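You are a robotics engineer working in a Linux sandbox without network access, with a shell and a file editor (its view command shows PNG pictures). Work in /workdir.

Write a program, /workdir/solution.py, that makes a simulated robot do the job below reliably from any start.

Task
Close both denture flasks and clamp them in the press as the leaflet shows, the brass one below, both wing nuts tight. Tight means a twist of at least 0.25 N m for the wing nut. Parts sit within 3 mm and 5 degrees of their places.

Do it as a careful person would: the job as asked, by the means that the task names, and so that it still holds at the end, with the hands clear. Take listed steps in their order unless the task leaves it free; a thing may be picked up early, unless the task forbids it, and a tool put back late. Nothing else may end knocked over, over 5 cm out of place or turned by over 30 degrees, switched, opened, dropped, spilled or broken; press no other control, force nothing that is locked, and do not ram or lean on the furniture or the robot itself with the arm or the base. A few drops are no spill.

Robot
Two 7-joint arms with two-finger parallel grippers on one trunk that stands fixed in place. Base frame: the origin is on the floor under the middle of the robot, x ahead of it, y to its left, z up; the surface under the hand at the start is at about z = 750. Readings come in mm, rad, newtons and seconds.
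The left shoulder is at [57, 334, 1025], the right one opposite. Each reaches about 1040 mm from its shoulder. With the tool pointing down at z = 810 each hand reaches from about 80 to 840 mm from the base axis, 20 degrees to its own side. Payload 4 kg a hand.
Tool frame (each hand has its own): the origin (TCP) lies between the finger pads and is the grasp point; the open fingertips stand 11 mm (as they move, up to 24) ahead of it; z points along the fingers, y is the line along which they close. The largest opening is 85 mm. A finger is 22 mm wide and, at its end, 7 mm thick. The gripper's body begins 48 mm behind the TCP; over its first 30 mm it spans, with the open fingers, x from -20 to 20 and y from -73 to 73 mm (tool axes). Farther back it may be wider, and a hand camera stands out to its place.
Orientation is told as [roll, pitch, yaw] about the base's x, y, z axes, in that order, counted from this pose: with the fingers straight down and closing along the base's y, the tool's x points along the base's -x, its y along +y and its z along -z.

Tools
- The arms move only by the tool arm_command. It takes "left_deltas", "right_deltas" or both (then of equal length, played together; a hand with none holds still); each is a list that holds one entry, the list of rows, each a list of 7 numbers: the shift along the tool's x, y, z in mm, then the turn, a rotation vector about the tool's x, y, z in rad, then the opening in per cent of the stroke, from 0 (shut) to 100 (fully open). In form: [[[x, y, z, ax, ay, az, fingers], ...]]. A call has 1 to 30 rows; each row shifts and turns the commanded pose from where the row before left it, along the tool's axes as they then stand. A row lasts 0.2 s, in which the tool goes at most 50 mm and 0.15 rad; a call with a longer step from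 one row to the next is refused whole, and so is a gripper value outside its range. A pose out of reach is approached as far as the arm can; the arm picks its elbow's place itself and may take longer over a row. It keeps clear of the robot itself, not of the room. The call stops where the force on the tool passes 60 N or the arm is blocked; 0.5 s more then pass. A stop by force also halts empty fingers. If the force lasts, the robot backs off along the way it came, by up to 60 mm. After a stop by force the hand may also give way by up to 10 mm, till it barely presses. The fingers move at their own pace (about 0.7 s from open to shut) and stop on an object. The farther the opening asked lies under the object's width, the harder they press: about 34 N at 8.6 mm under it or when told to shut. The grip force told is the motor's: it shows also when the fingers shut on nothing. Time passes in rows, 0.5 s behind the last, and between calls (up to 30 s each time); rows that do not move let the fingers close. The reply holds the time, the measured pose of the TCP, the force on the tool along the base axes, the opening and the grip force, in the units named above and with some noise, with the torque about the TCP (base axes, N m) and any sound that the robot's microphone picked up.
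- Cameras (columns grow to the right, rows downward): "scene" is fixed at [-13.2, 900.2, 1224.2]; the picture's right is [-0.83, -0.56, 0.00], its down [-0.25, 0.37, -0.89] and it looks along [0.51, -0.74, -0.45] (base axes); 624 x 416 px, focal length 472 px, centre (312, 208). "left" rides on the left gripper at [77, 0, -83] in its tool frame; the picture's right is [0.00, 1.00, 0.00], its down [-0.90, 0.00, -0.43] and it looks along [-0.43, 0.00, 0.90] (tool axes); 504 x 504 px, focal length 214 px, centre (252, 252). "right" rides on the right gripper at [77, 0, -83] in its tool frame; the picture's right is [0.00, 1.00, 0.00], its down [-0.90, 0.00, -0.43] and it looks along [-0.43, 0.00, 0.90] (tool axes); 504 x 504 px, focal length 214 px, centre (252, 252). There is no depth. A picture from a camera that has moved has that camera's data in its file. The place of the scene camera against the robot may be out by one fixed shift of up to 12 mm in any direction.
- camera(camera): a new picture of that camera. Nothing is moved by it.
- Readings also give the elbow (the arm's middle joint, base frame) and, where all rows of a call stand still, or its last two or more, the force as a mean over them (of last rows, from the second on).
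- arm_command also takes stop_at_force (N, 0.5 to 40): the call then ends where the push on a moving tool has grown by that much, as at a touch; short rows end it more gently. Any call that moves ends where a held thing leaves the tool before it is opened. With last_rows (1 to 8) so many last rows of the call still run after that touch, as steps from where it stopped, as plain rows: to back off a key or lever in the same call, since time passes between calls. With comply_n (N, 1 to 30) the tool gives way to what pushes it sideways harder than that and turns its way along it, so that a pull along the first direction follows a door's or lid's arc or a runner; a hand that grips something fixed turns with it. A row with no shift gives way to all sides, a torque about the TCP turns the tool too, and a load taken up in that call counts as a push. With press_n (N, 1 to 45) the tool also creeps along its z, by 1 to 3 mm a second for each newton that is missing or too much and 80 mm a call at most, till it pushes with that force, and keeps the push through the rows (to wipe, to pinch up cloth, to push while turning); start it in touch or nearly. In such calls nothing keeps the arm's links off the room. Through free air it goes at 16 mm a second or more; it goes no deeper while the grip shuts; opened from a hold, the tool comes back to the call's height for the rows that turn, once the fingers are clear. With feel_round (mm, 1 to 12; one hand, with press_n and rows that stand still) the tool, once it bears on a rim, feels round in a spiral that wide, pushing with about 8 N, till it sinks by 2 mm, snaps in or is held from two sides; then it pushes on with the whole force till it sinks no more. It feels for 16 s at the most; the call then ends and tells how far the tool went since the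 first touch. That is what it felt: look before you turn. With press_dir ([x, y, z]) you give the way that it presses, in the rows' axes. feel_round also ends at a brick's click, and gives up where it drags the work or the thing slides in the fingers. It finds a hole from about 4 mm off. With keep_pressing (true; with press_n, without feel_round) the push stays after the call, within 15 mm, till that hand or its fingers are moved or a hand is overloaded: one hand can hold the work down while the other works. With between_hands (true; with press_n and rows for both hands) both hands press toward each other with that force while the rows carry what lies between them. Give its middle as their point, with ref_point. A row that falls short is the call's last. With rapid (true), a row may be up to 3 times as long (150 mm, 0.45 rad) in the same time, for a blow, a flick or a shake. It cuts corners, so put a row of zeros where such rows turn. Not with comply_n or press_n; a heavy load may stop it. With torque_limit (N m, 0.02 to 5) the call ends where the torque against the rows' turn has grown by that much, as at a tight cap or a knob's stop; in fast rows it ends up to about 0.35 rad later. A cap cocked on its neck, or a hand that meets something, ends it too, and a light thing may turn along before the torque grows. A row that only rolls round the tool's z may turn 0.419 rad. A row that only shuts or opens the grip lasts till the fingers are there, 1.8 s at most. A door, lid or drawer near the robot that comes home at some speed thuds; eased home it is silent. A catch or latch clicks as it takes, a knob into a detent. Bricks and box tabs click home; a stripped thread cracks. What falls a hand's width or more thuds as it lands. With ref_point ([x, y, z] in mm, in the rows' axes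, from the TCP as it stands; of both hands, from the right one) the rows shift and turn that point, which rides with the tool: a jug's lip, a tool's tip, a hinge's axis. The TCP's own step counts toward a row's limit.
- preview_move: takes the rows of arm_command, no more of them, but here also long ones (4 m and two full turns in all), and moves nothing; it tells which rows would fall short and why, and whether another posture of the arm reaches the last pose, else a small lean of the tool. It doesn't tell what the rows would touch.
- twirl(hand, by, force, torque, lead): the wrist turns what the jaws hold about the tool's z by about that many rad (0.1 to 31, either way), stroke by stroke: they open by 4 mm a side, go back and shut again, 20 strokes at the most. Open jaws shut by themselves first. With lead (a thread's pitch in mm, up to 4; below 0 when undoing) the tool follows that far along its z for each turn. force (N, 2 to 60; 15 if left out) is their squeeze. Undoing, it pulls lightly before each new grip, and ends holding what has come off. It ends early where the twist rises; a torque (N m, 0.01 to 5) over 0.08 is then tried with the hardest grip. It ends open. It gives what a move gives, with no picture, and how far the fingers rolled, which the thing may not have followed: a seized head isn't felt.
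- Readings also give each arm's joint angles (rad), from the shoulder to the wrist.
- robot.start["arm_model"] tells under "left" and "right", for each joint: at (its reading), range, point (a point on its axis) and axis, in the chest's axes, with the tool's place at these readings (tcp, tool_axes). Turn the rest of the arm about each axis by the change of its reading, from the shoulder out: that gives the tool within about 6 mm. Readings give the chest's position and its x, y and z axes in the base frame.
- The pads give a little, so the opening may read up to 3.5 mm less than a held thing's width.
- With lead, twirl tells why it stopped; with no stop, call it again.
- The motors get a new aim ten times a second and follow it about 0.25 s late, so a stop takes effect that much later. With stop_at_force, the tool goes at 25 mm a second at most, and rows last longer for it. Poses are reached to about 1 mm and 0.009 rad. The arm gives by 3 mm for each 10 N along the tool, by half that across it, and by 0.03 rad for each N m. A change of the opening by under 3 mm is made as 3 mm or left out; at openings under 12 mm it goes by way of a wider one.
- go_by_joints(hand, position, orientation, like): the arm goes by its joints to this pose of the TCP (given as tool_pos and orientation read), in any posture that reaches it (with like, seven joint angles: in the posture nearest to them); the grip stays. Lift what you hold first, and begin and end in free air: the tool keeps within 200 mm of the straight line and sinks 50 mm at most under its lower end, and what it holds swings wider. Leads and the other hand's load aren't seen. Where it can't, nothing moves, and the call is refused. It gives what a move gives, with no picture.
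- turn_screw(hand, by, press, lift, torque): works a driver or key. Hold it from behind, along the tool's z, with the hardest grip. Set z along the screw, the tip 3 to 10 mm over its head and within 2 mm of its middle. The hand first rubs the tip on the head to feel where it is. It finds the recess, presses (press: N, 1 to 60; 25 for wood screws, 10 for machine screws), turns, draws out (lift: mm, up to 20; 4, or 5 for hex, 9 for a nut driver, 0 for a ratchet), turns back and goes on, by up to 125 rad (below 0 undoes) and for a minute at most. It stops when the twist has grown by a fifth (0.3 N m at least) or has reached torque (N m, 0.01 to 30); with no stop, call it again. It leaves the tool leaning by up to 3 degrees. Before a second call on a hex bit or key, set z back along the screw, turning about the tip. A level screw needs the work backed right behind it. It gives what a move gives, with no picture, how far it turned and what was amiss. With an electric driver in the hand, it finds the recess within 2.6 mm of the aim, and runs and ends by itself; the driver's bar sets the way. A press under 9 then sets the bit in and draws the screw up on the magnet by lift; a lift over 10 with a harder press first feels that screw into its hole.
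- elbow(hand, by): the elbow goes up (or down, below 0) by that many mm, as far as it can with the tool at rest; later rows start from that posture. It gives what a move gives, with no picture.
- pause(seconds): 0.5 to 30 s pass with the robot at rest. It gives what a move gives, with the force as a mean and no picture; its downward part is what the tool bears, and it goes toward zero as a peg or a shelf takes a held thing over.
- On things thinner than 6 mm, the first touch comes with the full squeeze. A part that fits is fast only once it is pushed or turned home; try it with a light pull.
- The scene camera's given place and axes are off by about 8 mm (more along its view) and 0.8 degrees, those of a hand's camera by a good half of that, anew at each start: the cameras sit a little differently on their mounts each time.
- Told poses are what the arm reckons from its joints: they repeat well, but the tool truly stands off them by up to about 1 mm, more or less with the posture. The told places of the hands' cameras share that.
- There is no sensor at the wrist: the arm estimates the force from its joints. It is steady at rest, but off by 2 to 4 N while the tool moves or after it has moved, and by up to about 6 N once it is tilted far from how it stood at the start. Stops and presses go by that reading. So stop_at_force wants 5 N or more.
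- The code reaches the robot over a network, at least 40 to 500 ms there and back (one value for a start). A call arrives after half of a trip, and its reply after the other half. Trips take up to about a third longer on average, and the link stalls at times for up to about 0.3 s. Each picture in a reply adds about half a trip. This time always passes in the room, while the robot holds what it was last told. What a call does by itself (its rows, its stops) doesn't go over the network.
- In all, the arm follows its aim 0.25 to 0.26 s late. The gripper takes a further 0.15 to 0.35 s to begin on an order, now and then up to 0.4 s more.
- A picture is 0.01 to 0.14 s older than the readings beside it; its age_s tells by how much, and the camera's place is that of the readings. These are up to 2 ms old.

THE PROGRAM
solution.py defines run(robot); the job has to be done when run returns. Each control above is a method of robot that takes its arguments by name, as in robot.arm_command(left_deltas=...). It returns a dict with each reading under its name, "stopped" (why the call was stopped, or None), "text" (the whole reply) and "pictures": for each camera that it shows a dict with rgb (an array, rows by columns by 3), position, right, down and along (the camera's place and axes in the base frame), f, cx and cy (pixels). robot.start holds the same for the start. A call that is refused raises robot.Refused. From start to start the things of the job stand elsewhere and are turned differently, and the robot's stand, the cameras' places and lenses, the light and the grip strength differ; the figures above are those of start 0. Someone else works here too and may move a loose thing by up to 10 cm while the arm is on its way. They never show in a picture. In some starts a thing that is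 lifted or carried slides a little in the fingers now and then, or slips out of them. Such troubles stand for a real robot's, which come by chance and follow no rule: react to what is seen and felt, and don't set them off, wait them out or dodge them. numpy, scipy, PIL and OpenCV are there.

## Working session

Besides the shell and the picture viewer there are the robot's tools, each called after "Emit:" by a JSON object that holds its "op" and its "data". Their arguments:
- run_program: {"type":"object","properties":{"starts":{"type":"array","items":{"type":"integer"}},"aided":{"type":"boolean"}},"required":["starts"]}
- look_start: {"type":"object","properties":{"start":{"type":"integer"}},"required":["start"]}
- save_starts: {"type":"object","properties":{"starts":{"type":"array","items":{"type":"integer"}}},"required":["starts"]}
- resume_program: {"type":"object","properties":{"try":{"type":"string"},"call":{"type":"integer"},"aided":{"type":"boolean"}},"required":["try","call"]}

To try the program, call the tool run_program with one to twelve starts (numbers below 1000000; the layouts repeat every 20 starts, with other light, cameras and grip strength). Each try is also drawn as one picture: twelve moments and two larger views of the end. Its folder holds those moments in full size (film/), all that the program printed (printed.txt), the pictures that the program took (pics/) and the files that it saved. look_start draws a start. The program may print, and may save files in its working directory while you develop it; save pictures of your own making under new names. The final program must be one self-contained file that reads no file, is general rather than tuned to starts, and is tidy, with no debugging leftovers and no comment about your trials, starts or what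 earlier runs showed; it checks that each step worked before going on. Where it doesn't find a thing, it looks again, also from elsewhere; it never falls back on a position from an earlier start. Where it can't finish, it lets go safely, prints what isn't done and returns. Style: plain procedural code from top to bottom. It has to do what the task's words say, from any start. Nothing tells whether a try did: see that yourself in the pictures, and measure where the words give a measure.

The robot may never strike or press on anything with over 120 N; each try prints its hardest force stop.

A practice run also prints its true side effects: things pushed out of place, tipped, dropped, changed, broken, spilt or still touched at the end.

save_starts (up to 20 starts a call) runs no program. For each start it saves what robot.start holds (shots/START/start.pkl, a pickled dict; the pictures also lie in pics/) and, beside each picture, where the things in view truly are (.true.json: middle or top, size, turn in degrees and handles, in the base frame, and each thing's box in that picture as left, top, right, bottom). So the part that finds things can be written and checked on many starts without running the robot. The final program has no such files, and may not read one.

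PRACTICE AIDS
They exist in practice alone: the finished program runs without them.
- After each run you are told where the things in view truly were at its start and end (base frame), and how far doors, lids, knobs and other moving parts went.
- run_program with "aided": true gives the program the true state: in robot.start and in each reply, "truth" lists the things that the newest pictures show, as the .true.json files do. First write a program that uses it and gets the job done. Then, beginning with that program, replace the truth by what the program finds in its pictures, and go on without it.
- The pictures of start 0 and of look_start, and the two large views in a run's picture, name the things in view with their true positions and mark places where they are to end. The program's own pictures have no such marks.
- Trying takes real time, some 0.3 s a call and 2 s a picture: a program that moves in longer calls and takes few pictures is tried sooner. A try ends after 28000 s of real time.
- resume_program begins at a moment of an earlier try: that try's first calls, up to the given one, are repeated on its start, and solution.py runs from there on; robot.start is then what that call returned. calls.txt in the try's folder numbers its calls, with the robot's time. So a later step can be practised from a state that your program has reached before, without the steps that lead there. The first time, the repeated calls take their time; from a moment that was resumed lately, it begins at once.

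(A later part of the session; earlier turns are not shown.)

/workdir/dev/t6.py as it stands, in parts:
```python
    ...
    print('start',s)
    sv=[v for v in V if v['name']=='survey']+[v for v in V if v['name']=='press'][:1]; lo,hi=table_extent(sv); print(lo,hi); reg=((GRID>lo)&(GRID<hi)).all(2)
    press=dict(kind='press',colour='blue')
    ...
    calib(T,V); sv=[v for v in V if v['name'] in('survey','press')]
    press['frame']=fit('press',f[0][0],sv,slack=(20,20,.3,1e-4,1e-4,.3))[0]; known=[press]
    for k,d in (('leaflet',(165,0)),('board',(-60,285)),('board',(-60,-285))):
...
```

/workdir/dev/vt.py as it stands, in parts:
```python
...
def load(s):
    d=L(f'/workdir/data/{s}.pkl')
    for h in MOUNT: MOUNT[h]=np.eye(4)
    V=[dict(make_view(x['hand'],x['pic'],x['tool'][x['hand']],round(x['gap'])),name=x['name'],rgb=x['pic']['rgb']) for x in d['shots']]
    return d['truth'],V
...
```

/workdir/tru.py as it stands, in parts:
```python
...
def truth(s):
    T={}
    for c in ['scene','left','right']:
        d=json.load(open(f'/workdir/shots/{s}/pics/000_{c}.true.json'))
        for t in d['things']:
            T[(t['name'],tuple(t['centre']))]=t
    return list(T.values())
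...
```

```bash
cd /workdir; cat dev/collect.py; cat tru.py | head -60; ls shots shots/0 shots/0/pics; ls runs/020_start6; tail -40 runs/020_start6/printed.txt
```

```text
import numpy as np, cv2, pickle, math
from scipy.spatial.transform import Rotation as Rot
DOWN = np.diag([-1.0, 1.0, -1.0])
class S: pass
def rot(v): return Rot.from_rotvec(v).as_matrix()
def frame(p=(0,0,0), v=(0,0,0)):
    F=np.eye(4); F[:3,:3]=rot(np.array(v,float)); F[:3,3]=p; return F
def shift(x=0,y=0,z=0): return frame((x,y,z))
def spin(a): return frame(v=(0,0,a))
FLIP=np.diag([-1.0,1,-1,1])
inv=np.linalg.inv
def to_frame(q): return frame(q[:3],(q[4],q[5],0))@spin(q[3])@FLIP
def mid(h,p):
    s=1 if h=='left' else -1
    return (2.7 if s>0 else -3.55)+math.atan2(p[1]-s*335,p[0]-60)
def for_hand(h,F): return to_pose(F,mid(h,F[:3,3]))
def to_pose(F,near):
    U=F@FLIP; z=U[:3,2]; ax=np.array([-z[1],z[0],0]); s=np.linalg.norm(ax)
    t=ax*(math.atan2(s,z[2])/s if s>1e-9 else 1)
    Y=rot(-t)@U[:3,:3]; y=math.atan2(Y[1,0],Y[0,0]); y+=2*math.pi*round((near-y)/2/math.pi)
    return np.array([*F[:3,3],y,t[0],t[1]])
def tool(h):
    F=np.eye(4);F[:3,:3]=Rot.from_euler('xyz',S.r[h+'_orientation']).as_matrix()@DOWN;F[:3,3]=S.r[h+'_tool_pos'];return F
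def init(robot):
    S.robot=robot; S.r=robot.start
    if 'left_tool_pos' not in S.r: S.r=robot.pause(seconds=0.5)
    S.grip={h:(100 if S.r[h+'_finger_gap']>80 else 0 if S.r[h+'_gripper_force']>5 else S.r[h+'_finger_gap']/.85) for h in ('left','right')}
    S.aim={h:to_pose(tool(h),mid(h,S.r[h+'_tool_pos'])-(1 if h=='left' else -1)*S.r[h+'_joint angles'][6]) for h in ('left','right')}
def leg(q0,q1,step,turn):
    d=q1-q0
    n=max(np.linalg.norm(d[:3])/step,(abs(d[3])+np.linalg.norm(d[4:]))/turn)
    if n<1e-6: return [q1]
    n=math.ceil(n*1.3) if n>1 else 1
    s=np.arange(1,n+1)/n
    w=np.minimum(1,np.minimum(s-.5/n,1-s+.5/n)/.22) if n>2 else np.ones(n)
    return [q0+d*k for k in np.cumsum(w)/w.sum()]
def play(h,qs,**k):
    for i in range(0,len(qs),30):
        rows=[];A=to_frame(S.aim[h])
        for q in qs[i:i+30]:
            B=to_frame(q);D=inv(A)@B;A=B
            rows.append([*map(float,D[:3,3]),*map(float,Rot.from_matrix(D[:3,:3]).as_rotvec()),S.grip[h]])
        S.r=S.robot.arm_command(**{h+'_deltas':[rows]},**k); S.aim[h]=np.array(q)
        far=[v for k_,v in S.r.items() if 'out of reach' in k_]
        if S.r['stopped'] or far:
            print('STOP',str(S.r['stopped'])[:70],far); S.aim[h]=to_pose(tool(h),q[3]); return False
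    return True
def go(h,*qs,step=48,turn=0.145,**k):
    out=[];q0=S.aim[h]
    for q in qs:
        if np.shape(q)==(4,4): q=to_pose(q,q0[3])
        out+=leg(q0,np.array(q,float),step,turn); q0=np.array(q,float)
    return play(h,out,**k)
def grip(h,g):
    S.grip[h]=g; play(h,[S.aim[h]]); return S.r[h+'_finger_gap']
def over(q,z): q=np.array(q);q[2]=z;return q
def travel(h,q,z=985,**k):
    if np.shape(q)==(4,4): q=for_hand(h,q)
    a=S.aim[h]
    return go(h,over(a,max(z,a[2])),over(q,max(z,q[2])),q,**k)
def tip(g): return 11+math.sqrt(57.15**2-(g/2-5.7)**2)-43.73
def truth():
    return S.robot.camera(camera='scene')['truth']
def T(name,k=0):
    return [t for t in truth() if t['name']==name][k]
def tframe(t): return shift(*t['centre'][:2],t['centre'][2]-t['size'][2]/2)@spin(math.radians(t['yaw']))
def short(t): return t['name'],t['centre'],t['yaw'],'tilt',t['tilt'],t['foot_top_z']
def force(h,s=0.8):
    S.r=S.robot.pause(seconds=s); return S.r[h+'_wrist_force'],S.r[h+'_moment'],S.r[h+'_finger_gap']
def snap(h,name):
    r=S.robot.camera(camera=h); pic=r['pictures'][h]
    pickle.dump(dict(pic=pic,tool={a:tool(a) for a in S.aim},truth=r.get('truth')),open(f'{name}.pkl','wb'))
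    return r
def err(h): return (to_pose(tool(h),S.aim[h][3])-S.aim[h]).round(3)
def pick_best(h,F,P,Gs):
    def cost(G): return max(abs(for_hand(h,A@G)[3]-mid(h,(A@G)[:3,3])) for A in (F,P))
    return min(Gs,key=cost)


def home(h):
    s=1 if h=='left' else -1
    q=np.array([450,350,1030,2.7,0,0.] if s>0 else [450,-280,1030,-3.4,0,0.])
    S.r=S.robot.go_by_joints(hand=h,position=q[:3].tolist(),orientation=[0,0,float(q[3])],like=[-0.89,0.49,-1.26,1.64,0.47,1.37,0.01] if s>0 else [.97,.5,1.2,1.6,-.45,1.37,0])
    S.aim[h]=q; print('home',h,S.r['time_s'],S.r[h+' angles'.join(['_joint',''])],err(h),S.r['stopped'])
def fix(h,P,name,t=None):
    "move the aim so that the held thing stands over P"
    t=t or T(name); F=tframe(t)
    dy=(math.atan2(P[1,0],P[0,0])-math.radians(t['yaw'])+math.pi/2)%math.pi-math.pi/2
    C=shift(P[0,3],P[1,3])@spin(dy)@shift(-F[0,3],-F[1,3])
    print('fix',short(t),round(dy,3))
    return to_pose(C@tool(h),S.aim[h][3])
def put(h,P,G,name,g,z=995,up=16):
    q=for_hand(h,P@G)
    travel(h,over(q,q[2]+up),z=z,step=35); print(name,'above',force(h),err(h))
    q=over(fix(h,P,name),q[2]); go(h,over(q,q[2]+up))
    snap(h,name.replace(' ','_')+'_above')
    go(h,over(q,q[2]-3),step=4,stop_at_force=9); print('down',S.r[h+'_tool_pos'],q[:3].round(1),force(h))
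    grip(h,g); go(h,over(S.aim[h],985)); print(short(T(name)))
def take(h,F,G,g):
    S.grip[h]=g; travel(h,F@G); f0=force(h); gap=grip(h,0); go(h,over(S.aim[h],S.aim[h][2]+30),step=10); print('gap',gap,f0,force(h))
BOT=[shift(z=25+tip(60.5))@spin(math.pi/2+s*.67+k*math.pi)@FLIP for s in(-1,1) for k in (0,1)]
RING=[spin(j*math.pi)@shift(0,50,4+tip(24))@spin(k*math.pi)@FLIP for j in(0,1) for k in (0,1)]
EAR=[spin(j*math.pi)@shift(0,55.5,.6+tip(18))@spin(math.pi/2+k*math.pi)@FLIP for j in(0,1) for k in (0,1)]
def hinge(y,z,a): return shift(0,y,z)@frame(v=(a,0,0))@shift(0,-y,-z)
def shot(h,name):
    r=S.robot.camera(camera=h)
    S.data.append(dict(name=name,hand=h,pic=r['pictures'][h],tool={a:tool(a) for a in S.aim},gap=S.r[h+'_finger_gap']))
def camq(h,c,yaw,z):
    "tool pose, straight down, with the camera over c"
    return np.array([c[0]+77*math.cos(yaw),c[1]+77*math.sin(yaw),z,yaw,0,0])
def clamp(h,q):
    s=np.array([60,335 if h=='left' else -335]); d=q[:2]-s; n=np.linalg.norm(d)
    hi=math.sqrt(712**2-(q[2]+309.5-1025)**2); q=q.copy(); q[:2]=s+d/n*np.clip(n,300,hi); return q
def run(robot):
    init(robot); S.data=[]
    tr={}
    for t in robot.start['truth']: tr[t['name'],tuple(t['centre'])]=t
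    tr=list(tr.values())
    for h in S.aim: S.data.append(dict(name='start',hand=h,pic=robot.start['pictures'][h],tool={a:tool(a) for a in S.aim},gap=85))
    home('right'); home('left')
    P=[t for t in tr if t['name']=='flask press'][0]['centre']
    for h,s in (('left',1),('right',-1)):
        rest=S.aim[h].copy()
        for y in ((520,330) if s>0 else (-330,-140)):
            go(h,[470,y,1010,s*math.pi/2,0,0]); shot(h,'survey')
        for yaw in (s*1.2,s*2.9,s*4.6):
            c=np.array(P[:2])-30*np.array([math.cos(yaw),math.sin(yaw)])
            go(h,clamp(h,camq(h,c,yaw,985))); shot(h,'press')
        go(h,[470,s*(330 if s>0 else 200),1010,s*1.5*math.pi,0,0]); shot(h,'survey')
        for t in tr:
            c=np.array(t['centre'])
            if 'board' in t['name'] or 'leaf' in t['name'] or t['name']=='flask press' or (c[1]>50)!=(s>0): continue
            if 'flask' in t['name'] and t['tilt']==0 and (c[0]+c[1])%2: continue
            if t['tilt']==0 and 'flask' not in t['name'] and (c[0]+c[1])%3: continue
            away=math.atan2(c[1]-P[1],c[0]-P[0]); z=860 if np.linalg.norm(c[:2]-P[:2])>200 else 950
            m=mid(h,c); 
            for k,yaw in enumerate((m-.8,m+.8)):
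                q=clamp(h,camq(h,c[:2]-(55 if z<900 else 90)*np.array([math.cos(yaw),math.sin(yaw)]),yaw,z))
                if q[1]<-370: q[1]=-370
                if q[0]>660: q[0]=660
                if k: go(h,q)
                else: travel(h,q,z=965)
                shot(h,t['name'])
        travel(h,rest); 
    pickle.dump(dict(truth=tr,shots=S.data),open('data.pkl','wb'))
    print(len(S.data))
import json,glob,sys
def truth(s):
    T={}
    for c in ['scene','left','right']:
        d=json.load(open(f'/workdir/shots/{s}/pics/000_{c}.true.json'))
        for t in d['things']:
            T[(t['name'],tuple(t['centre']))]=t
    return list(T.values())
if __name__=='__main__':
    names=['flask press','brass flask bottom','brass flask ring','brass flask lid','alloy flask bottom','alloy flask ring','alloy flask lid','pressure bar','press spring','wing nut','right flask board','left flask board','flask press leaflet']
    for n in names:
        print(n)
        for s in range(20):
            print('  ',s,' | '.join(f"{[int(v) for v in t['centre']]} {[int(v) for v in t['size']]} y{t['yaw']:.0f} t{t['tilt']} {[int(v) for v in t['foot_top_z']]}" for t in truth(s) if t['name']==n))
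    print({t['name'] for s in range(20) for t in truth(s)})
shots:
0
1
10
11
12
13
14
15
16
17
18
19
2
3
4
5
6
7
8
9

shots/0:
pics
start.pkl

shots/0/pics:
000_left.json
000_left.png
000_left.true.json
000_right.json
000_right.png
000_right.true.json
000_scene.json
000_scene.png
000_scene.true.json
calls.txt
film
film.png
pics
printed.txt
solution.py
down 307.0 [573.3, 39.5, 964.1] -2.356 [-0.3, 0.8, 5.8] 0.25 20.8  []
('wing nut', [573.0, 40.0, 946.0], -136.0, 'tilt', 0, [933.0, 959.0])
first 312.4 [574.2, 40.2, 963.3] 0.789 [0.8, 1.2, 4.4] 0.3 20.8  []
(0, 0.15, 20.8) 321.2 [573.9, 40.2, 961.0] 0.787 [-0.2, -0.3, -1.6] 0.14 20.8  []
('wing nut', [573.0, 40.0, 944.0], -136.0, 'tilt', 0, [931.0, 957.0])
(1, 0.16, 20.8) 329.9 [573.8, 39.9, 961.1] 0.786 [-2.5, -1.0, 0.9] 0.02 20.8  []
(2, 0.24, 20.8) 337.8 [573.8, 40.1, 959.3] 0.783 [-3.2, -1.7, 0.2] 0.24 20.8  []
(3, 0.08, 20.8) 345.8 [573.5, 39.9, 958.5] 0.782 [-1.4, -1.3, -0.1] 0.12 20.8  []
('wing nut', [573.0, 40.0, 942.0], 43.0, 'tilt', 0, [929.0, 955.0])
(4, 0.11, 20.8) 353.9 [573.7, 40.1, 957.4] 0.782 [-1.4, -1.3, 0.9] 0.29 20.8  []
(5, 0.13, 20.8) 363.1 [574.0, 40.2, 956.6] 0.784 [3.1, 1.9, -1.9] 0.01 20.8  []
(6, 0.09, 20.8) 372.2 [574.3, 40.4, 957.1] 0.784 [-1.0, 2.4, 0.0] 0.09 20.8  []
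('wing nut', [573.0, 40.0, 940.0], -138.0, 'tilt', 0, [927.0, 953.0])
(7, 0.21, 20.8) 380.2 [573.7, 39.8, 954.7] 0.784 [-3.1, -2.3, 0.9] 0.24 20.8  []
(8, 0.11, 20.8) 388.2 [573.6, 39.8, 954.6] 0.784 [-2.5, -1.0, 1.2] 0.12 20.8  []
(9, 0.02, 20.8) 399.0 [573.9, 40.1, 953.5] 0.789 [-1.2, 0.2, -2.1] 0.25 20.8  []
('wing nut', [573.0, 40.0, 938.0], 40.0, 'tilt', 0, [925.0, 951.0])
(10, 0.18, 20.8) 408.3 [573.7, 39.8, 953.9] 0.785 [-4.3, 3.9, 0.2] 0.22 20.8  []
(11, 0.2, 20.8) 417.4 [574.1, 40.1, 952.1] 0.782 [-5.8, 1.1, 0.1] 0.18 20.8  []
(12, 0.14, 20.8) 426.6 [573.9, 39.4, 951.4] 2.337 [2.1, 0.0, 0.1] 0.06 20.4 stopped in row 5 (left hand): the torque grew by the amount asked; the []
('wing nut', [573.0, 40.0, 936.0], -26.0, 'tilt', 0, [923.0, 949.0])
more 427.5 [573.7, 39.4, 951.4] 2.196 [0.1, -0.9, 0.6] 0.48 20.8  []
-34.0
more 428.3 [573.7, 39.4, 951.3] 2.042 [0.6, 0.8, 1.2] 0.36 20.8  []
-34.0
more 429.2 [573.6, 39.6, 951.3] 1.897 [-1.5, 0.4, 1.1] 0.3 20.8  []
-38.0
more 430.0 [573.6, 39.6, 951.3] 1.749 [-0.9, 0.3, 0.5] 0.28 20.8  []
-46.0
more 430.9 [573.6, 39.6, 951.3] 1.6 [-0.5, -0.5, 0.0] 0.63 20.8  []
-55.0
more 432.0 [573.8, 39.4, 951.3] 1.452 [0.2, 0.6, 1.2] 0.5 20.8  []
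-63.0
more 432.8 [573.7, 39.4, 951.3] 1.302 [-0.4, -0.2, 0.0] 0.45 20.8  []
-71.0
more 433.7 [573.7, 39.5, 951.2] 1.15 [-0.4, -0.1, 0.0] 0.54 20.8  []
-80.0
```

View /workdir/start0/pics/000_scene.png

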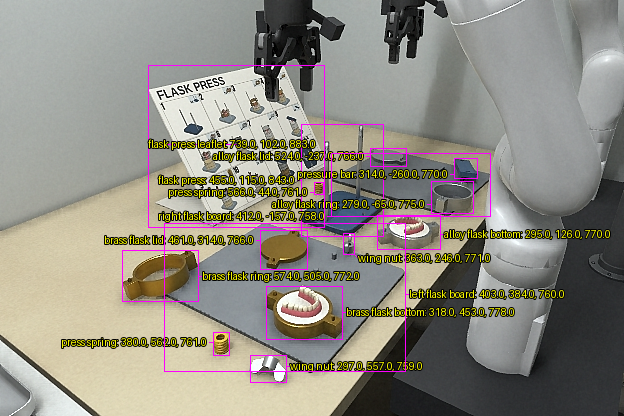

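```bash
cd /workdir; sed -i "s/press\['frame'\]=fit('press',f\[0\]\[0\],sv,slack=(20,20,.3,1e-4,1e-4,.3))\[0\]/press['frame']=fit('press',f[0][0],sv,[],LEVEL)[0]/" dev/t6.py; sed -i 's/reg=((GRID>lo)&(GRID<hi)).all(2)/reg=((GRID>lo+6)\&(GRID<hi-6)).all(2)/' dev/t6.py; time python3 dev/t6.py 0 18
```

```text
start 0
[ 198. -492.] [984. 726.]
press [('[ 2.  3. -0.] y0 t0/0', '0.68 0.54'), ('[ 2.  4. -0.] y0 t0/0', '0.61 0.38')] 2.9
leaflet [-3.  1. -0.] y0 t0/0 0.8 0.8
board [-1.  1. -2.] y0 t0/0 0.68 1.1
board [ 1.  1. -0.] y1 t0/0 0.71 1.1
[ 194. -490.] [988. 722.]
bar [ 1. -0. -1.] y-0 t9/10 s0.82 l0.44 | [ 1. -0. -1.] y-0 t9/10 s0.82 l0.25 2.3
brass bottom [-2.  0. -1.] y0 t0/0 s0.70 l0.81 4.6
alloy bottom [-1.  0. -2.] y0 t1/0 s0.61 l0.60 4.1
brass ring [ 0.  1. -1.] y0 t6/7 s0.63 l0.75 | [-113. -191.  -14.] y29 t2/7 s0.52 l0.53 4.2
alloy ring [-1. -0. -1.] y0 t1/0 s0.68 l0.65 | [ 246. -172.  -18.] y76 t2/0 s0.53 l0.52 3.4
brass lid [-0.  1.  0.] y-0 t1/0 s0.75 l0.64 1.8
alloy lid [ 1.  1. -2.] y0 t2/0 s0.79 l0.58 1.4
spring [ 0.  0. -0.] y48 t0/0 s0.65 l0.57 | [-1.  2. -0.] y-32 t3/0 s0.32 l0.54 1.3
spring [-1.  2. -0.] y-32 t3/0 s0.32 l0.54 0.7
nut [-1.  0. -0.] y0 t2/0 s0.48 l0.63 | [-0.  1.  0.] y0 t123/124 s0.43 l0.37 3.0
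nut [ 4. -5. -8.] y74 t27/0 s0.44 l0.20 | [-0.  1.  0.] y0 t123/124 s0.43 l0.37 | [ 0. -5.  2.] y-10 t90/124 s0.32 l0.20 | [13.  0. 10.] y41 t67/124 s0.32 l0.25 3.9
start 18
[ 194. -538.] [980. 678.]
press [('[3. 2. 0.] y0 t0/0', '0.81 0.50'), ('[-2. -4.  0.] y-1 t0/0', '0.55 0.47')] 2.4
leaflet [-3.  0. -0.] y-0 t0/0 0.86 0.8
board [0. 0. 0.] y-0 t0/0 0.72 0.9
board [-0.  0.  2.] y-1 t0/0 0.68 1.0
[ 192. -538.] [986. 674.]
bar [-1. -0. -1.] y0 t6/6 s0.78 l0.42 | [-1.  0. -0.] y0 t4/6 s0.74 l0.40 1.9
brass bottom [-1.  1. -0.] y0 t1/0 s0.79 l0.74 4.3
alloy bottom [-1. -0. -1.] y-0 t1/0 s0.74 l0.70 3.9
brass ring [-1.  0.  0.] y0 t1/0 s0.80 l0.82 | [  11. -200.  -18.] y4 t1/0 s0.53 l0.60 4.0
alloy ring [-0.  0. -0.] y-0 t1/0 s0.84 l0.78 | [  54. -158.  -12.] y-59 t21/0 s0.37 l0.44 3.3
brass lid [-1.  1. -1.] y-0 t1/0 s0.77 l0.73 1.7
alloy lid [-0. -1. -2.] y1 t7/7 s0.67 l0.54 1.4
spring [-1.  1.  0.] y43 t1/0 s0.65 l0.51 | [-1. -0.  0.] y-64 t0/0 s0.62 l0.56 1.5
spring [-1. -0.  0.] y-64 t0/0 s0.62 l0.56 1.0
nut [-1.  0.  0.] y1 t1/0 s0.50 l0.51 | [-0.  0.  1.] y-0 t88/90 s0.43 l0.60 | [ 5. -1.  0.] y-9 t93/90 s0.30 l0.35 4.6
nut [-0.  0.  1.] y-0 t88/90 s0.43 l0.60 | [ 5. -1.  0.] y-9 t93/90 s0.30 l0.35 3.4
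real	1m19.600s
user	1m18.595s
sys	0m2.315s
```

```bash
cd /workdir; python3 - <<'E'
import sys; sys.argv=['x']
from tru import truth
for s in range(20):
    T=truth(s); P=[t for t in T if t['name']=='flask press'][0]
    out=[]
    for n in ['flask press','brass flask bottom','brass flask ring','brass flask lid','alloy flask bottom','alloy flask ring','alloy flask lid','pressure bar','press spring','wing nut']:
        for t in T:
            if t['name']==n:
                c=t['centre']; out.append(f"{''.join(w[0] for w in n.split())}({c[0]:.0f},{c[1]:.0f}|{t['yaw']:.0f}"+(f" t{t['tilt']}" if t['tilt'] else '')+')')
    print(s,' '.join(out))
E
cat runs/020_start6/calls.txt | tail -5; sed -n 1,60p runs/020_start6/solution.py | tail -5; tail -32 runs/020_start6/solution.py
```

```text
0 fp(455,115|-90) bfb(318,453|-89) bfr(574,505|-12 t7) bfl(461,314|17) afb(295,126|-40) afr(279,-65|-4) afl(524,-237|-108) pb(314,-260|114 t10) ps(380,562|32) ps(566,44|133) wn(297,557|12 t124) wn(363,246|-69)
1 fp(516,96|-85) bfb(314,481|165) bfr(522,508|38) bfl(528,271|90) afb(307,-132|-170) afr(521,-155|-156) afl(503,-335|-66 t10) pb(330,-341|-108 t7) ps(408,229|175 t90) ps(348,58|-125) wn(362,352|-170) wn(327,213|-58)
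2 fp(588,64|-99) bfb(332,472|-167) bfr(571,419|-94) bfl(570,278|-94) afb(381,-170|58) afr(571,-119|-34) afl(586,-288|175) pb(389,-338|81 t8) ps(746,407|39) ps(579,182|170 t90) wn(445,121|85) wn(445,31|112)
3 fp(443,113|-91) bfb(277,523|38) bfr(589,470|-22 t7) bfl(499,320|-90) afb(297,-65|15) afr(472,-113|105) afl(539,-292|-60 t10) pb(399,-291|93 t5) ps(332,216|-87) ps(320,53|10) wn(332,162|101) wn(422,583|-84)
4 fp(464,102|-97) bfb(281,246|-109 t10) bfr(579,486|-102 t6) bfl(472,292|0) afb(299,12|90 t6) afr(532,-115|3) afl(519,-290|76) pb(328,-224|123 t5) ps(479,420|132) ps(571,134|-133) wn(248,91|-157) wn(350,560|-159)
5 fp(633,61|-102) bfb(485,443|36) bfr(668,506|70 t7) bfl(617,235|82) afb(457,-180|-85) afr(610,-157|-104) afl(653,-353|109) pb(472,-347|-108 t5) ps(682,370|104) ps(359,309|-149) wn(501,66|147) wn(411,232|-130)
6 fp(582,105|-97) bfb(342,421|-17) bfr(599,493|-172) bfl(580,309|144) afb(388,-60|-47) afr(613,-83|75) afl(651,-298|158) pb(370,-229|92) ps(354,192|-159) ps(469,109|-1) wn(333,66|-72) wn(340,289|162)
7 fp(475,129|-79) bfb(349,593|102 t7) bfr(534,544|102) bfl(522,361|143) afb(317,-318|100) afr(541,-114|-90) afl(556,-317|-132) pb(430,-310|98 t8) ps(337,460|-76) ps(352,79|61) wn(326,153|-130) wn(347,295|65)
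8 fp(495,111|-88) bfb(346,448|72) bfr(499,411|85) bfl(487,273|-69) afb(297,-89|76) afr(506,-147|-89) afl(566,-296|114 t8) pb(405,-294|-79 t7) ps(391,599|-145) ps(329,276|150) wn(243,131|-74) wn(302,329|-136)
9 fp(493,-24|-83) bfb(363,345|-54) bfr(587,354|-55 t7) bfl(570,192|25) afb(321,-40|51) afr(332,-268|70) afl(602,-382|110) pb(357,-494|-60 t7) ps(476,175|-167) ps(625,-88|179) wn(298,82|71) wn(270,195|115)
10 fp(482,51|-92) bfb(284,428|-103) bfr(514,450|-13 t6) bfl(476,252|158) afb(299,-98|82) afr(492,-156|-94) afl(545,-364|14) pb(350,-372|-143 t5) ps(344,231|-141) ps(320,142|-102) wn(297,203|81) wn(346,7|21)
11 fp(442,113|-102) bfb(321,537|-56) bfr(525,519|167) bfl(481,310|2) afb(312,-107|-95) afr(477,-102|-123) afl(484,-338|10 t6) pb(334,-296|55) ps(319,196|176) ps(314,52|-150) wn(384,347|-147) wn(291,135|68)
12 fp(492,59|-87) bfb(311,209|140) bfr(601,434|53) bfl(529,299|87) afb(289,-157|-150 t9) afr(308,49|-4) afl(585,-121|-5) pb(615,-365|84 t5) ps(471,523|-67) ps(388,-29|-76) wn(408,549|159) wn(628,136|-133)
13 fp(591,84|-87) bfb(463,481|83) bfr(657,557|-74 t7) bfl(589,274|-2) afb(444,-123|-91) afr(598,-116|-71) afl(552,-352|148 t6) pb(371,-288|-79) ps(709,357|141) ps(447,127|-119) wn(366,359|65) wn(465,79|-170)
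14 fp(583,55|-90) bfb(424,103|-9) bfr(682,408|81 t6) bfl(580,241|-32) afb(347,-121|5 t11) afr(485,-116|-91) afl(615,-301|-103) pb(372,-286|-97 t11) ps(638,534|97) ps(370,503|-176 t90) wn(409,412|112) wn(344,-4|151)
15 fp(585,22|-100) bfb(419,284|-88) bfr(638,337|-95) bfl(603,205|80) afb(352,-108|-34 t7) afr(576,-193|-91) afl(595,-413|149 t7) pb(434,-358|134 t11) ps(393,0|-130) ps(403,451|5 t90) wn(375,91|65) wn(323,249|-90)
16 fp(489,108|-100) bfb(373,443|-100) bfr(518,485|-14) bfl(455,322|89) afb(295,-1|141 t6) afr(521,-59|93) afl(413,-213|162) pb(274,-231|-89 t13) ps(301,174|-120) ps(382,590|-92) wn(198,434|-40) wn(368,137|96)
17 fp(458,117|-102) bfb(406,564|-68 t10) bfr(587,490|-68 t5) bfl(282,180|13) afb(276,-31|70) afr(536,-112|-178) afl(490,-305|135 t7) pb(422,-78|67) ps(502,351|-152) ps(318,438|-107) wn(305,79|-176) wn(244,389|-148)
18 fp(477,52|-114) bfb(288,438|13) bfr(467,461|-13) bfl(479,260|-9) afb(301,-196|74) afr(505,-160|12) afl(559,-317|-50 t7) pb(398,-369|48 t6) ps(400,285|132) ps(273,56|-114) wn(338,57|-107) wn(300,204|-10 t90)
19 fp(591,62|-77) bfb(458,528|127 t7) bfr(616,535|-17 t5) bfl(430,127|170) afb(445,-162|30) afr(633,-142|-53) afl(695,-303|46) pb(431,-363|-62) ps(372,413|103) ps(462,-29|126) wn(667,286|105) wn(552,235|-99)
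242 432.0 s camera
243 432.8 s arm_command
244 432.9 s camera
245 433.7 s arm_command
246 433.7 s camera
def over(q,z): q=np.array(q);q[2]=z;return q
def travel(h,q,z=985,**k):
    if np.shape(q)==(4,4): q=for_hand(h,q)
    a=S.aim[h]
    return go(h,over(a,max(z,a[2])),over(q,max(z,q[2])),q,**k)
def put(h,P,G,name,g,z=995,up=16):
    q=for_hand(h,P@G)
    travel(h,over(q,q[2]+up),z=z,step=35); print(name,'above',force(h),err(h))
    q=over(fix(h,P,name),q[2]); go(h,over(q,q[2]+up))
    snap(h,name.replace(' ','_')+'_above')
    go(h,over(q,q[2]-3),step=4,stop_at_force=9); print('down',S.r[h+'_tool_pos'],q[:3].round(1),force(h))
    grip(h,g); go(h,over(S.aim[h],985)); print(short(T(name)))
def take(h,F,G,g):
    S.grip[h]=g; travel(h,F@G); f0=force(h); gap=grip(h,0); go(h,over(S.aim[h],S.aim[h][2]+30),step=10); print('gap',gap,f0,force(h))
BOT=[shift(z=25+tip(60.5))@spin(math.pi/2+s*.67+k*math.pi)@FLIP for s in(-1,1) for k in (0,1)]
RING=[spin(j*math.pi)@shift(0,50,4+tip(24))@spin(k*math.pi)@FLIP for j in(0,1) for k in (0,1)]
EAR=[spin(j*math.pi)@shift(0,55.5,.6+tip(18))@spin(math.pi/2+k*math.pi)@FLIP for j in(0,1) for k in (0,1)]
def hinge(y,z,a): return shift(0,y,z)@frame(v=(a,0,0))@shift(0,-y,-z)
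def near(name,p): return min([t for t in truth() if t['name']==name],key=lambda t:np.linalg.norm(np.array(t['centre'])-p))
def run(robot):
    init(robot); h='left'; S.grip[h]=0
    c=(574,39,950); n='wing nut'
    def show(s): print(s,S.r['time_s'],S.r[h+'_tool_pos'],S.r[h+'_orientation'][2],S.r[h+'_wrist_force'],S.r[h+'_moment'][2],S.r[h+'_finger_gap'],(S.r['stopped'] or '')[:70],[(k,v) for k,v in S.r.items() if not k.startswith(('left','right_','chest','text','time','pict','truth','stop','hardest'))])
    def rolls(a,g):
        m=math.ceil(abs(a)/.4); return [[0,0,0,0,0,a/m,g]]*m
    q=np.array([573.7,39.3,975,math.pi*1.25,0,0]); go(h,over(S.aim[h],975),q)
    go(h,over(q,961),step=3,stop_at_force=7); show('down'); print(short(near(n,c)))
    S.r=robot.arm_command(left_deltas=[rolls(math.pi,0)],press_n=5,torque_limit=.3); show('first')
    for i in range(18):
        S.r=robot.arm_command(left_deltas=[[[0,0,0,0,0,0,72]]+rolls(-math.pi,72)+[[0,0,.75 if i else -.7,0,0,0,72],[0,0,0,0,0,0,0]]])
        m0=S.r[h+'_moment'][2]; g=S.r[h+'_finger_gap']
        S.r=robot.arm_command(left_deltas=[rolls(math.pi,0)],torque_limit=.3); show((i,m0,g))
        if i%3==0 or S.r['stopped']: print(short(near(n,c)))
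        if S.r['stopped']: break
    for i in range(8):
        S.r=robot.arm_command(left_deltas=[rolls(.15,0)],torque_limit=.5); show('more'); print(near(n,c)['yaw'])
        if abs(S.r[h+'_moment'][2])>.8: break
```

```bash
cd /workdir; python3 - <<'E'
from tru import truth
for s in (0,5):
    for t in truth(s):
        if t['name'] in('flask press','wing nut','left flask board'): print(t)
print({tuple(t['foot_top_z']) for s in range(20) for t in truth(s) if t['name']=='flask press'})
import pickle
for s in range(20):
    d=pickle.load(open(f'shots/{s}/start.pkl','rb')); print(s,d['left_tool_pos'],d['right_tool_pos'],d['left_orientation'],d['right_orientation'],d['chest position'],d['right_elbow'])
E
grep -h -o "fall short[^\n]*" runs/*/printed.txt | head -5; grep -l preview runs/*/solution.py; cat runs/022_start0/printed.txt | head -30 | cut -c1-600
```

```text
{'name': 'flask press', 'centre': [455.0, 115.0, 843.0], 'size': [164.0, 128.0, 186.0], 'yaw': -90.0, 'tilt': 0, 'foot_top_z': [750.0, 936.0], 'box': [328, 166, 504, 247]}
{'name': 'wing nut', 'centre': [297.0, 557.0, 759.0], 'size': [49.0, 21.0, 26.0], 'yaw': 12.0, 'tilt': 124, 'foot_top_z': [743.0, 775.0]}
{'name': 'wing nut', 'centre': [363.0, 246.0, 771.0], 'size': [49.0, 21.0, 26.0], 'yaw': -69.0, 'tilt': 0, 'foot_top_z': [758.0, 784.0], 'box': [463, 139, 504, 155]}
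{'name': 'left flask board', 'centre': [403.0, 384.0, 760.0], 'size': [280.0, 320.0, 20.0], 'yaw': -89.0, 'tilt': 0, 'foot_top_z': [750.0, 770.0], 'box': [429, 59, 504, 259]}
{'name': 'flask press', 'centre': [633.0, 61.0, 843.0], 'size': [164.0, 128.0, 186.0], 'yaw': -102.0, 'tilt': 0, 'foot_top_z': [750.0, 936.0], 'box': [330, 227, 504, 348]}
{'name': 'wing nut', 'centre': [501.0, 66.0, 763.0], 'size': [49.0, 21.0, 26.0], 'yaw': 147.0, 'tilt': 0, 'foot_top_z': [750.0, 776.0], 'box': [396, 180, 429, 210]}
{'name': 'wing nut', 'centre': [411.0, 232.0, 771.0], 'size': [49.0, 21.0, 26.0], 'yaw': -130.0, 'tilt': 0, 'foot_top_z': [758.0, 784.0]}
{'name': 'left flask board', 'centre': [556.0, 344.0, 760.0], 'size': [280.0, 320.0, 20.0], 'yaw': -93.0, 'tilt': 0, 'foot_top_z': [750.0, 770.0], 'box': [442, 174, 504, 303]}
{(750.0, 936.0)}
0 [468.3, 275.4, 1050.2] [446.2, -112.0, 1057.5] [0.0, 0.0, 0.0] [0.0, -0.004, 0.0] [0.1, -0.0, 1024.7] [210.9, -315.9, 1416.9]
1 [498.7, 215.8, 1032.9] [430.4, -162.0, 1076.4] [0.0, 0.0, 0.0] [0.0, 0.0, 0.0] [0.1, 0.1, 1024.8] [185.0, -355.1, 1426.1]
2 [473.5, 265.6, 1015.4] [533.2, -104.9, 1009.1] [0.0, 0.0, 0.0] [0.0, 0.0, 0.0] [0.1, -0.1, 1024.8] [292.9, -301.1, 1373.9]
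3 [459.8, 289.5, 1055.9] [449.9, -95.2, 1094.2] [0.002, 0.0, 0.002] [0.0, 0.0, 0.0] [0.1, 0.1, 1024.8] [207.0, -294.0, 1418.1]
4 [472.6, 268.5, 1069.5] [429.8, -163.4, 1064.8] [0.0, 0.0, 0.002] [0.0, 0.0, 0.0] [0.2, -0.0, 1024.9] [186.0, -355.1, 1425.8]
5 [480.4, 253.5, 1024.5] [513.5, -179.9, 1026.2] [0.0, 0.0, -0.002] [0.0, -0.004, -0.002] [-0.0, -0.0, 1024.8] [267.1, -369.0, 1389.1]
6 [464.0, 283.4, 1042.6] [441.7, -127.5, 1106.9] [0.0, 0.0, 0.002] [0.0, 0.0, 0.001] [-0.1, 0.1, 1024.9] [193.9, -322.0, 1424.0]
7 [522.0, 341.7, 1046.7] [453.1, -78.9, 1068.1] [0.0, -0.002, 0.0] [0.0, 0.0, 0.0] [-0.1, -0.1, 1024.7] [212.0, -278.0, 1414.1]
8 [506.0, 394.2, 1067.6] [520.4, -155.8, 1002.8] [0.0, -0.002, 0.002] [0.0, 0.0, 0.002] [0.1, -0.1, 1024.9] [276.9, -341.1, 1385.0]
9 [444.2, 121.6, 1062.1] [537.1, -323.8, 1004.6] [-0.002, -0.002, 0.002] [0.0, 0.002, 0.0] [-0.1, -0.1, 1024.9] [256.9, -451.9, 1376.1]
10 [471.8, 270.2, 1066.7] [435.2, -148.0, 1048.0] [0.0, 0.0, 0.002] [0.001, -0.001, 0.002] [0.0, -0.2, 1024.7] [200.0, -347.8, 1420.8]
11 [548.6, 384.0, 1031.6] [439.1, -135.8, 1062.5] [0.0, 0.0, 0.0] [0.0, 0.0, 0.0] [0.1, 0.0, 1024.7] [206.0, -341.0, 1419.1]
12 [499.3, 214.8, 1028.9] [516.6, -170.1, 1016.0] [-0.002, -0.002, 0.002] [0.003, 0.0, -0.003] [-0.0, -0.0, 1024.7] [272.0, -357.9, 1388.0]
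13 [493.7, 227.8, 1005.4] [513.4, -178.2, 1041.8] [0.0, 0.0, 0.003] [0.0, 0.0, 0.0] [0.1, 0.1, 1024.7] [265.1, -367.1, 1389.9]
14 [470.0, 272.6, 1073.6] [442.9, -123.4, 1078.2] [0.0, 0.0, 0.0] [0.002, -0.003, -0.002] [0.1, -0.3, 1025.0] [199.0, -321.1, 1422.0]
15 [456.7, 294.5, 1053.6] [436.0, -145.6, 1078.3] [0.0, 0.0, 0.0] [0.0, 0.0, 0.0] [0.1, 0.0, 1024.6] [193.0, -341.1, 1423.8]
16 [439.0, 447.3, 1065.2] [376.2, -12.9, 1049.9] [0.0, 0.0, 0.0] [0.0, -0.002, 0.0] [-0.1, 0.0, 1024.7] [165.2, -237.9, 1421.8]
17 [498.9, 381.3, 1091.1] [452.4, -85.6, 1082.5] [0.002, -0.002, 0.0] [0.0, 0.0, -0.004] [-0.0, 0.0, 1024.9] [208.1, -282.0, 1416.0]
18 [504.0, 202.1, 1048.9] [444.7, -117.6, 1082.5] [0.002, 0.0, 0.0] [0.002, -0.004, 0.002] [0.0, -0.1, 1024.7] [203.0, -317.9, 1420.1]
19 [492.2, 230.2, 1024.2] [481.8, -251.6, 1061.3] [0.0, 0.0, 0.002] [0.005, 0.002, 0.002] [0.0, 0.0, 1024.8] [252.0, -467.0, 1374.0]
fall short: row 1 (row 1: joi
fall short': 'row 1 (row 1: joi
runs/011_start7/solution.py
home right 7.8 [0.99, 0.367, 1.201, 1.684, -0.353, 1.332, 0.019] [-0.3   -0.3    0.2    0.004  0.003 -0.002] None
home left 15.9 [-0.871, 0.456, -1.201, 1.635, 0.431, 1.351, 0.051] [ 0.1   -0.3    0.1    0.    -0.003  0.001] None
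gap 20.8 ([-0.2, 0.8, -0.5], [-0.06, -0.01, -0.03], 47.2) ([-0.6, -0.6, -1.1], [0.16, -0.17, -0.22], 20.8)
```

```bash
cd /workdir; grep -B1 -A3 "fall short" runs/011_start7/printed.txt | cut -c1-700 | head -30
```

```text
[ 76.46  -0.83 -83.9 ] [-430.07    4.31  902.83] [   1.95 1000.03   -3.8 ]
{'stopped': None, 'text': 'left hand would fall short: row 1 (row 1: joint 4 at its end (1 is at the shoulder); short by 201.0 mm and 0.0 rad; no clear posture reaches the last pose from here)', 'left hand would fall short': 'row 1 (row 1: joint 4 at its end (1 is at the shoulder); short by 201.0 mm and 0.0 rad; no clear posture reaches the last pose from here)', 'pictures': {}}
```

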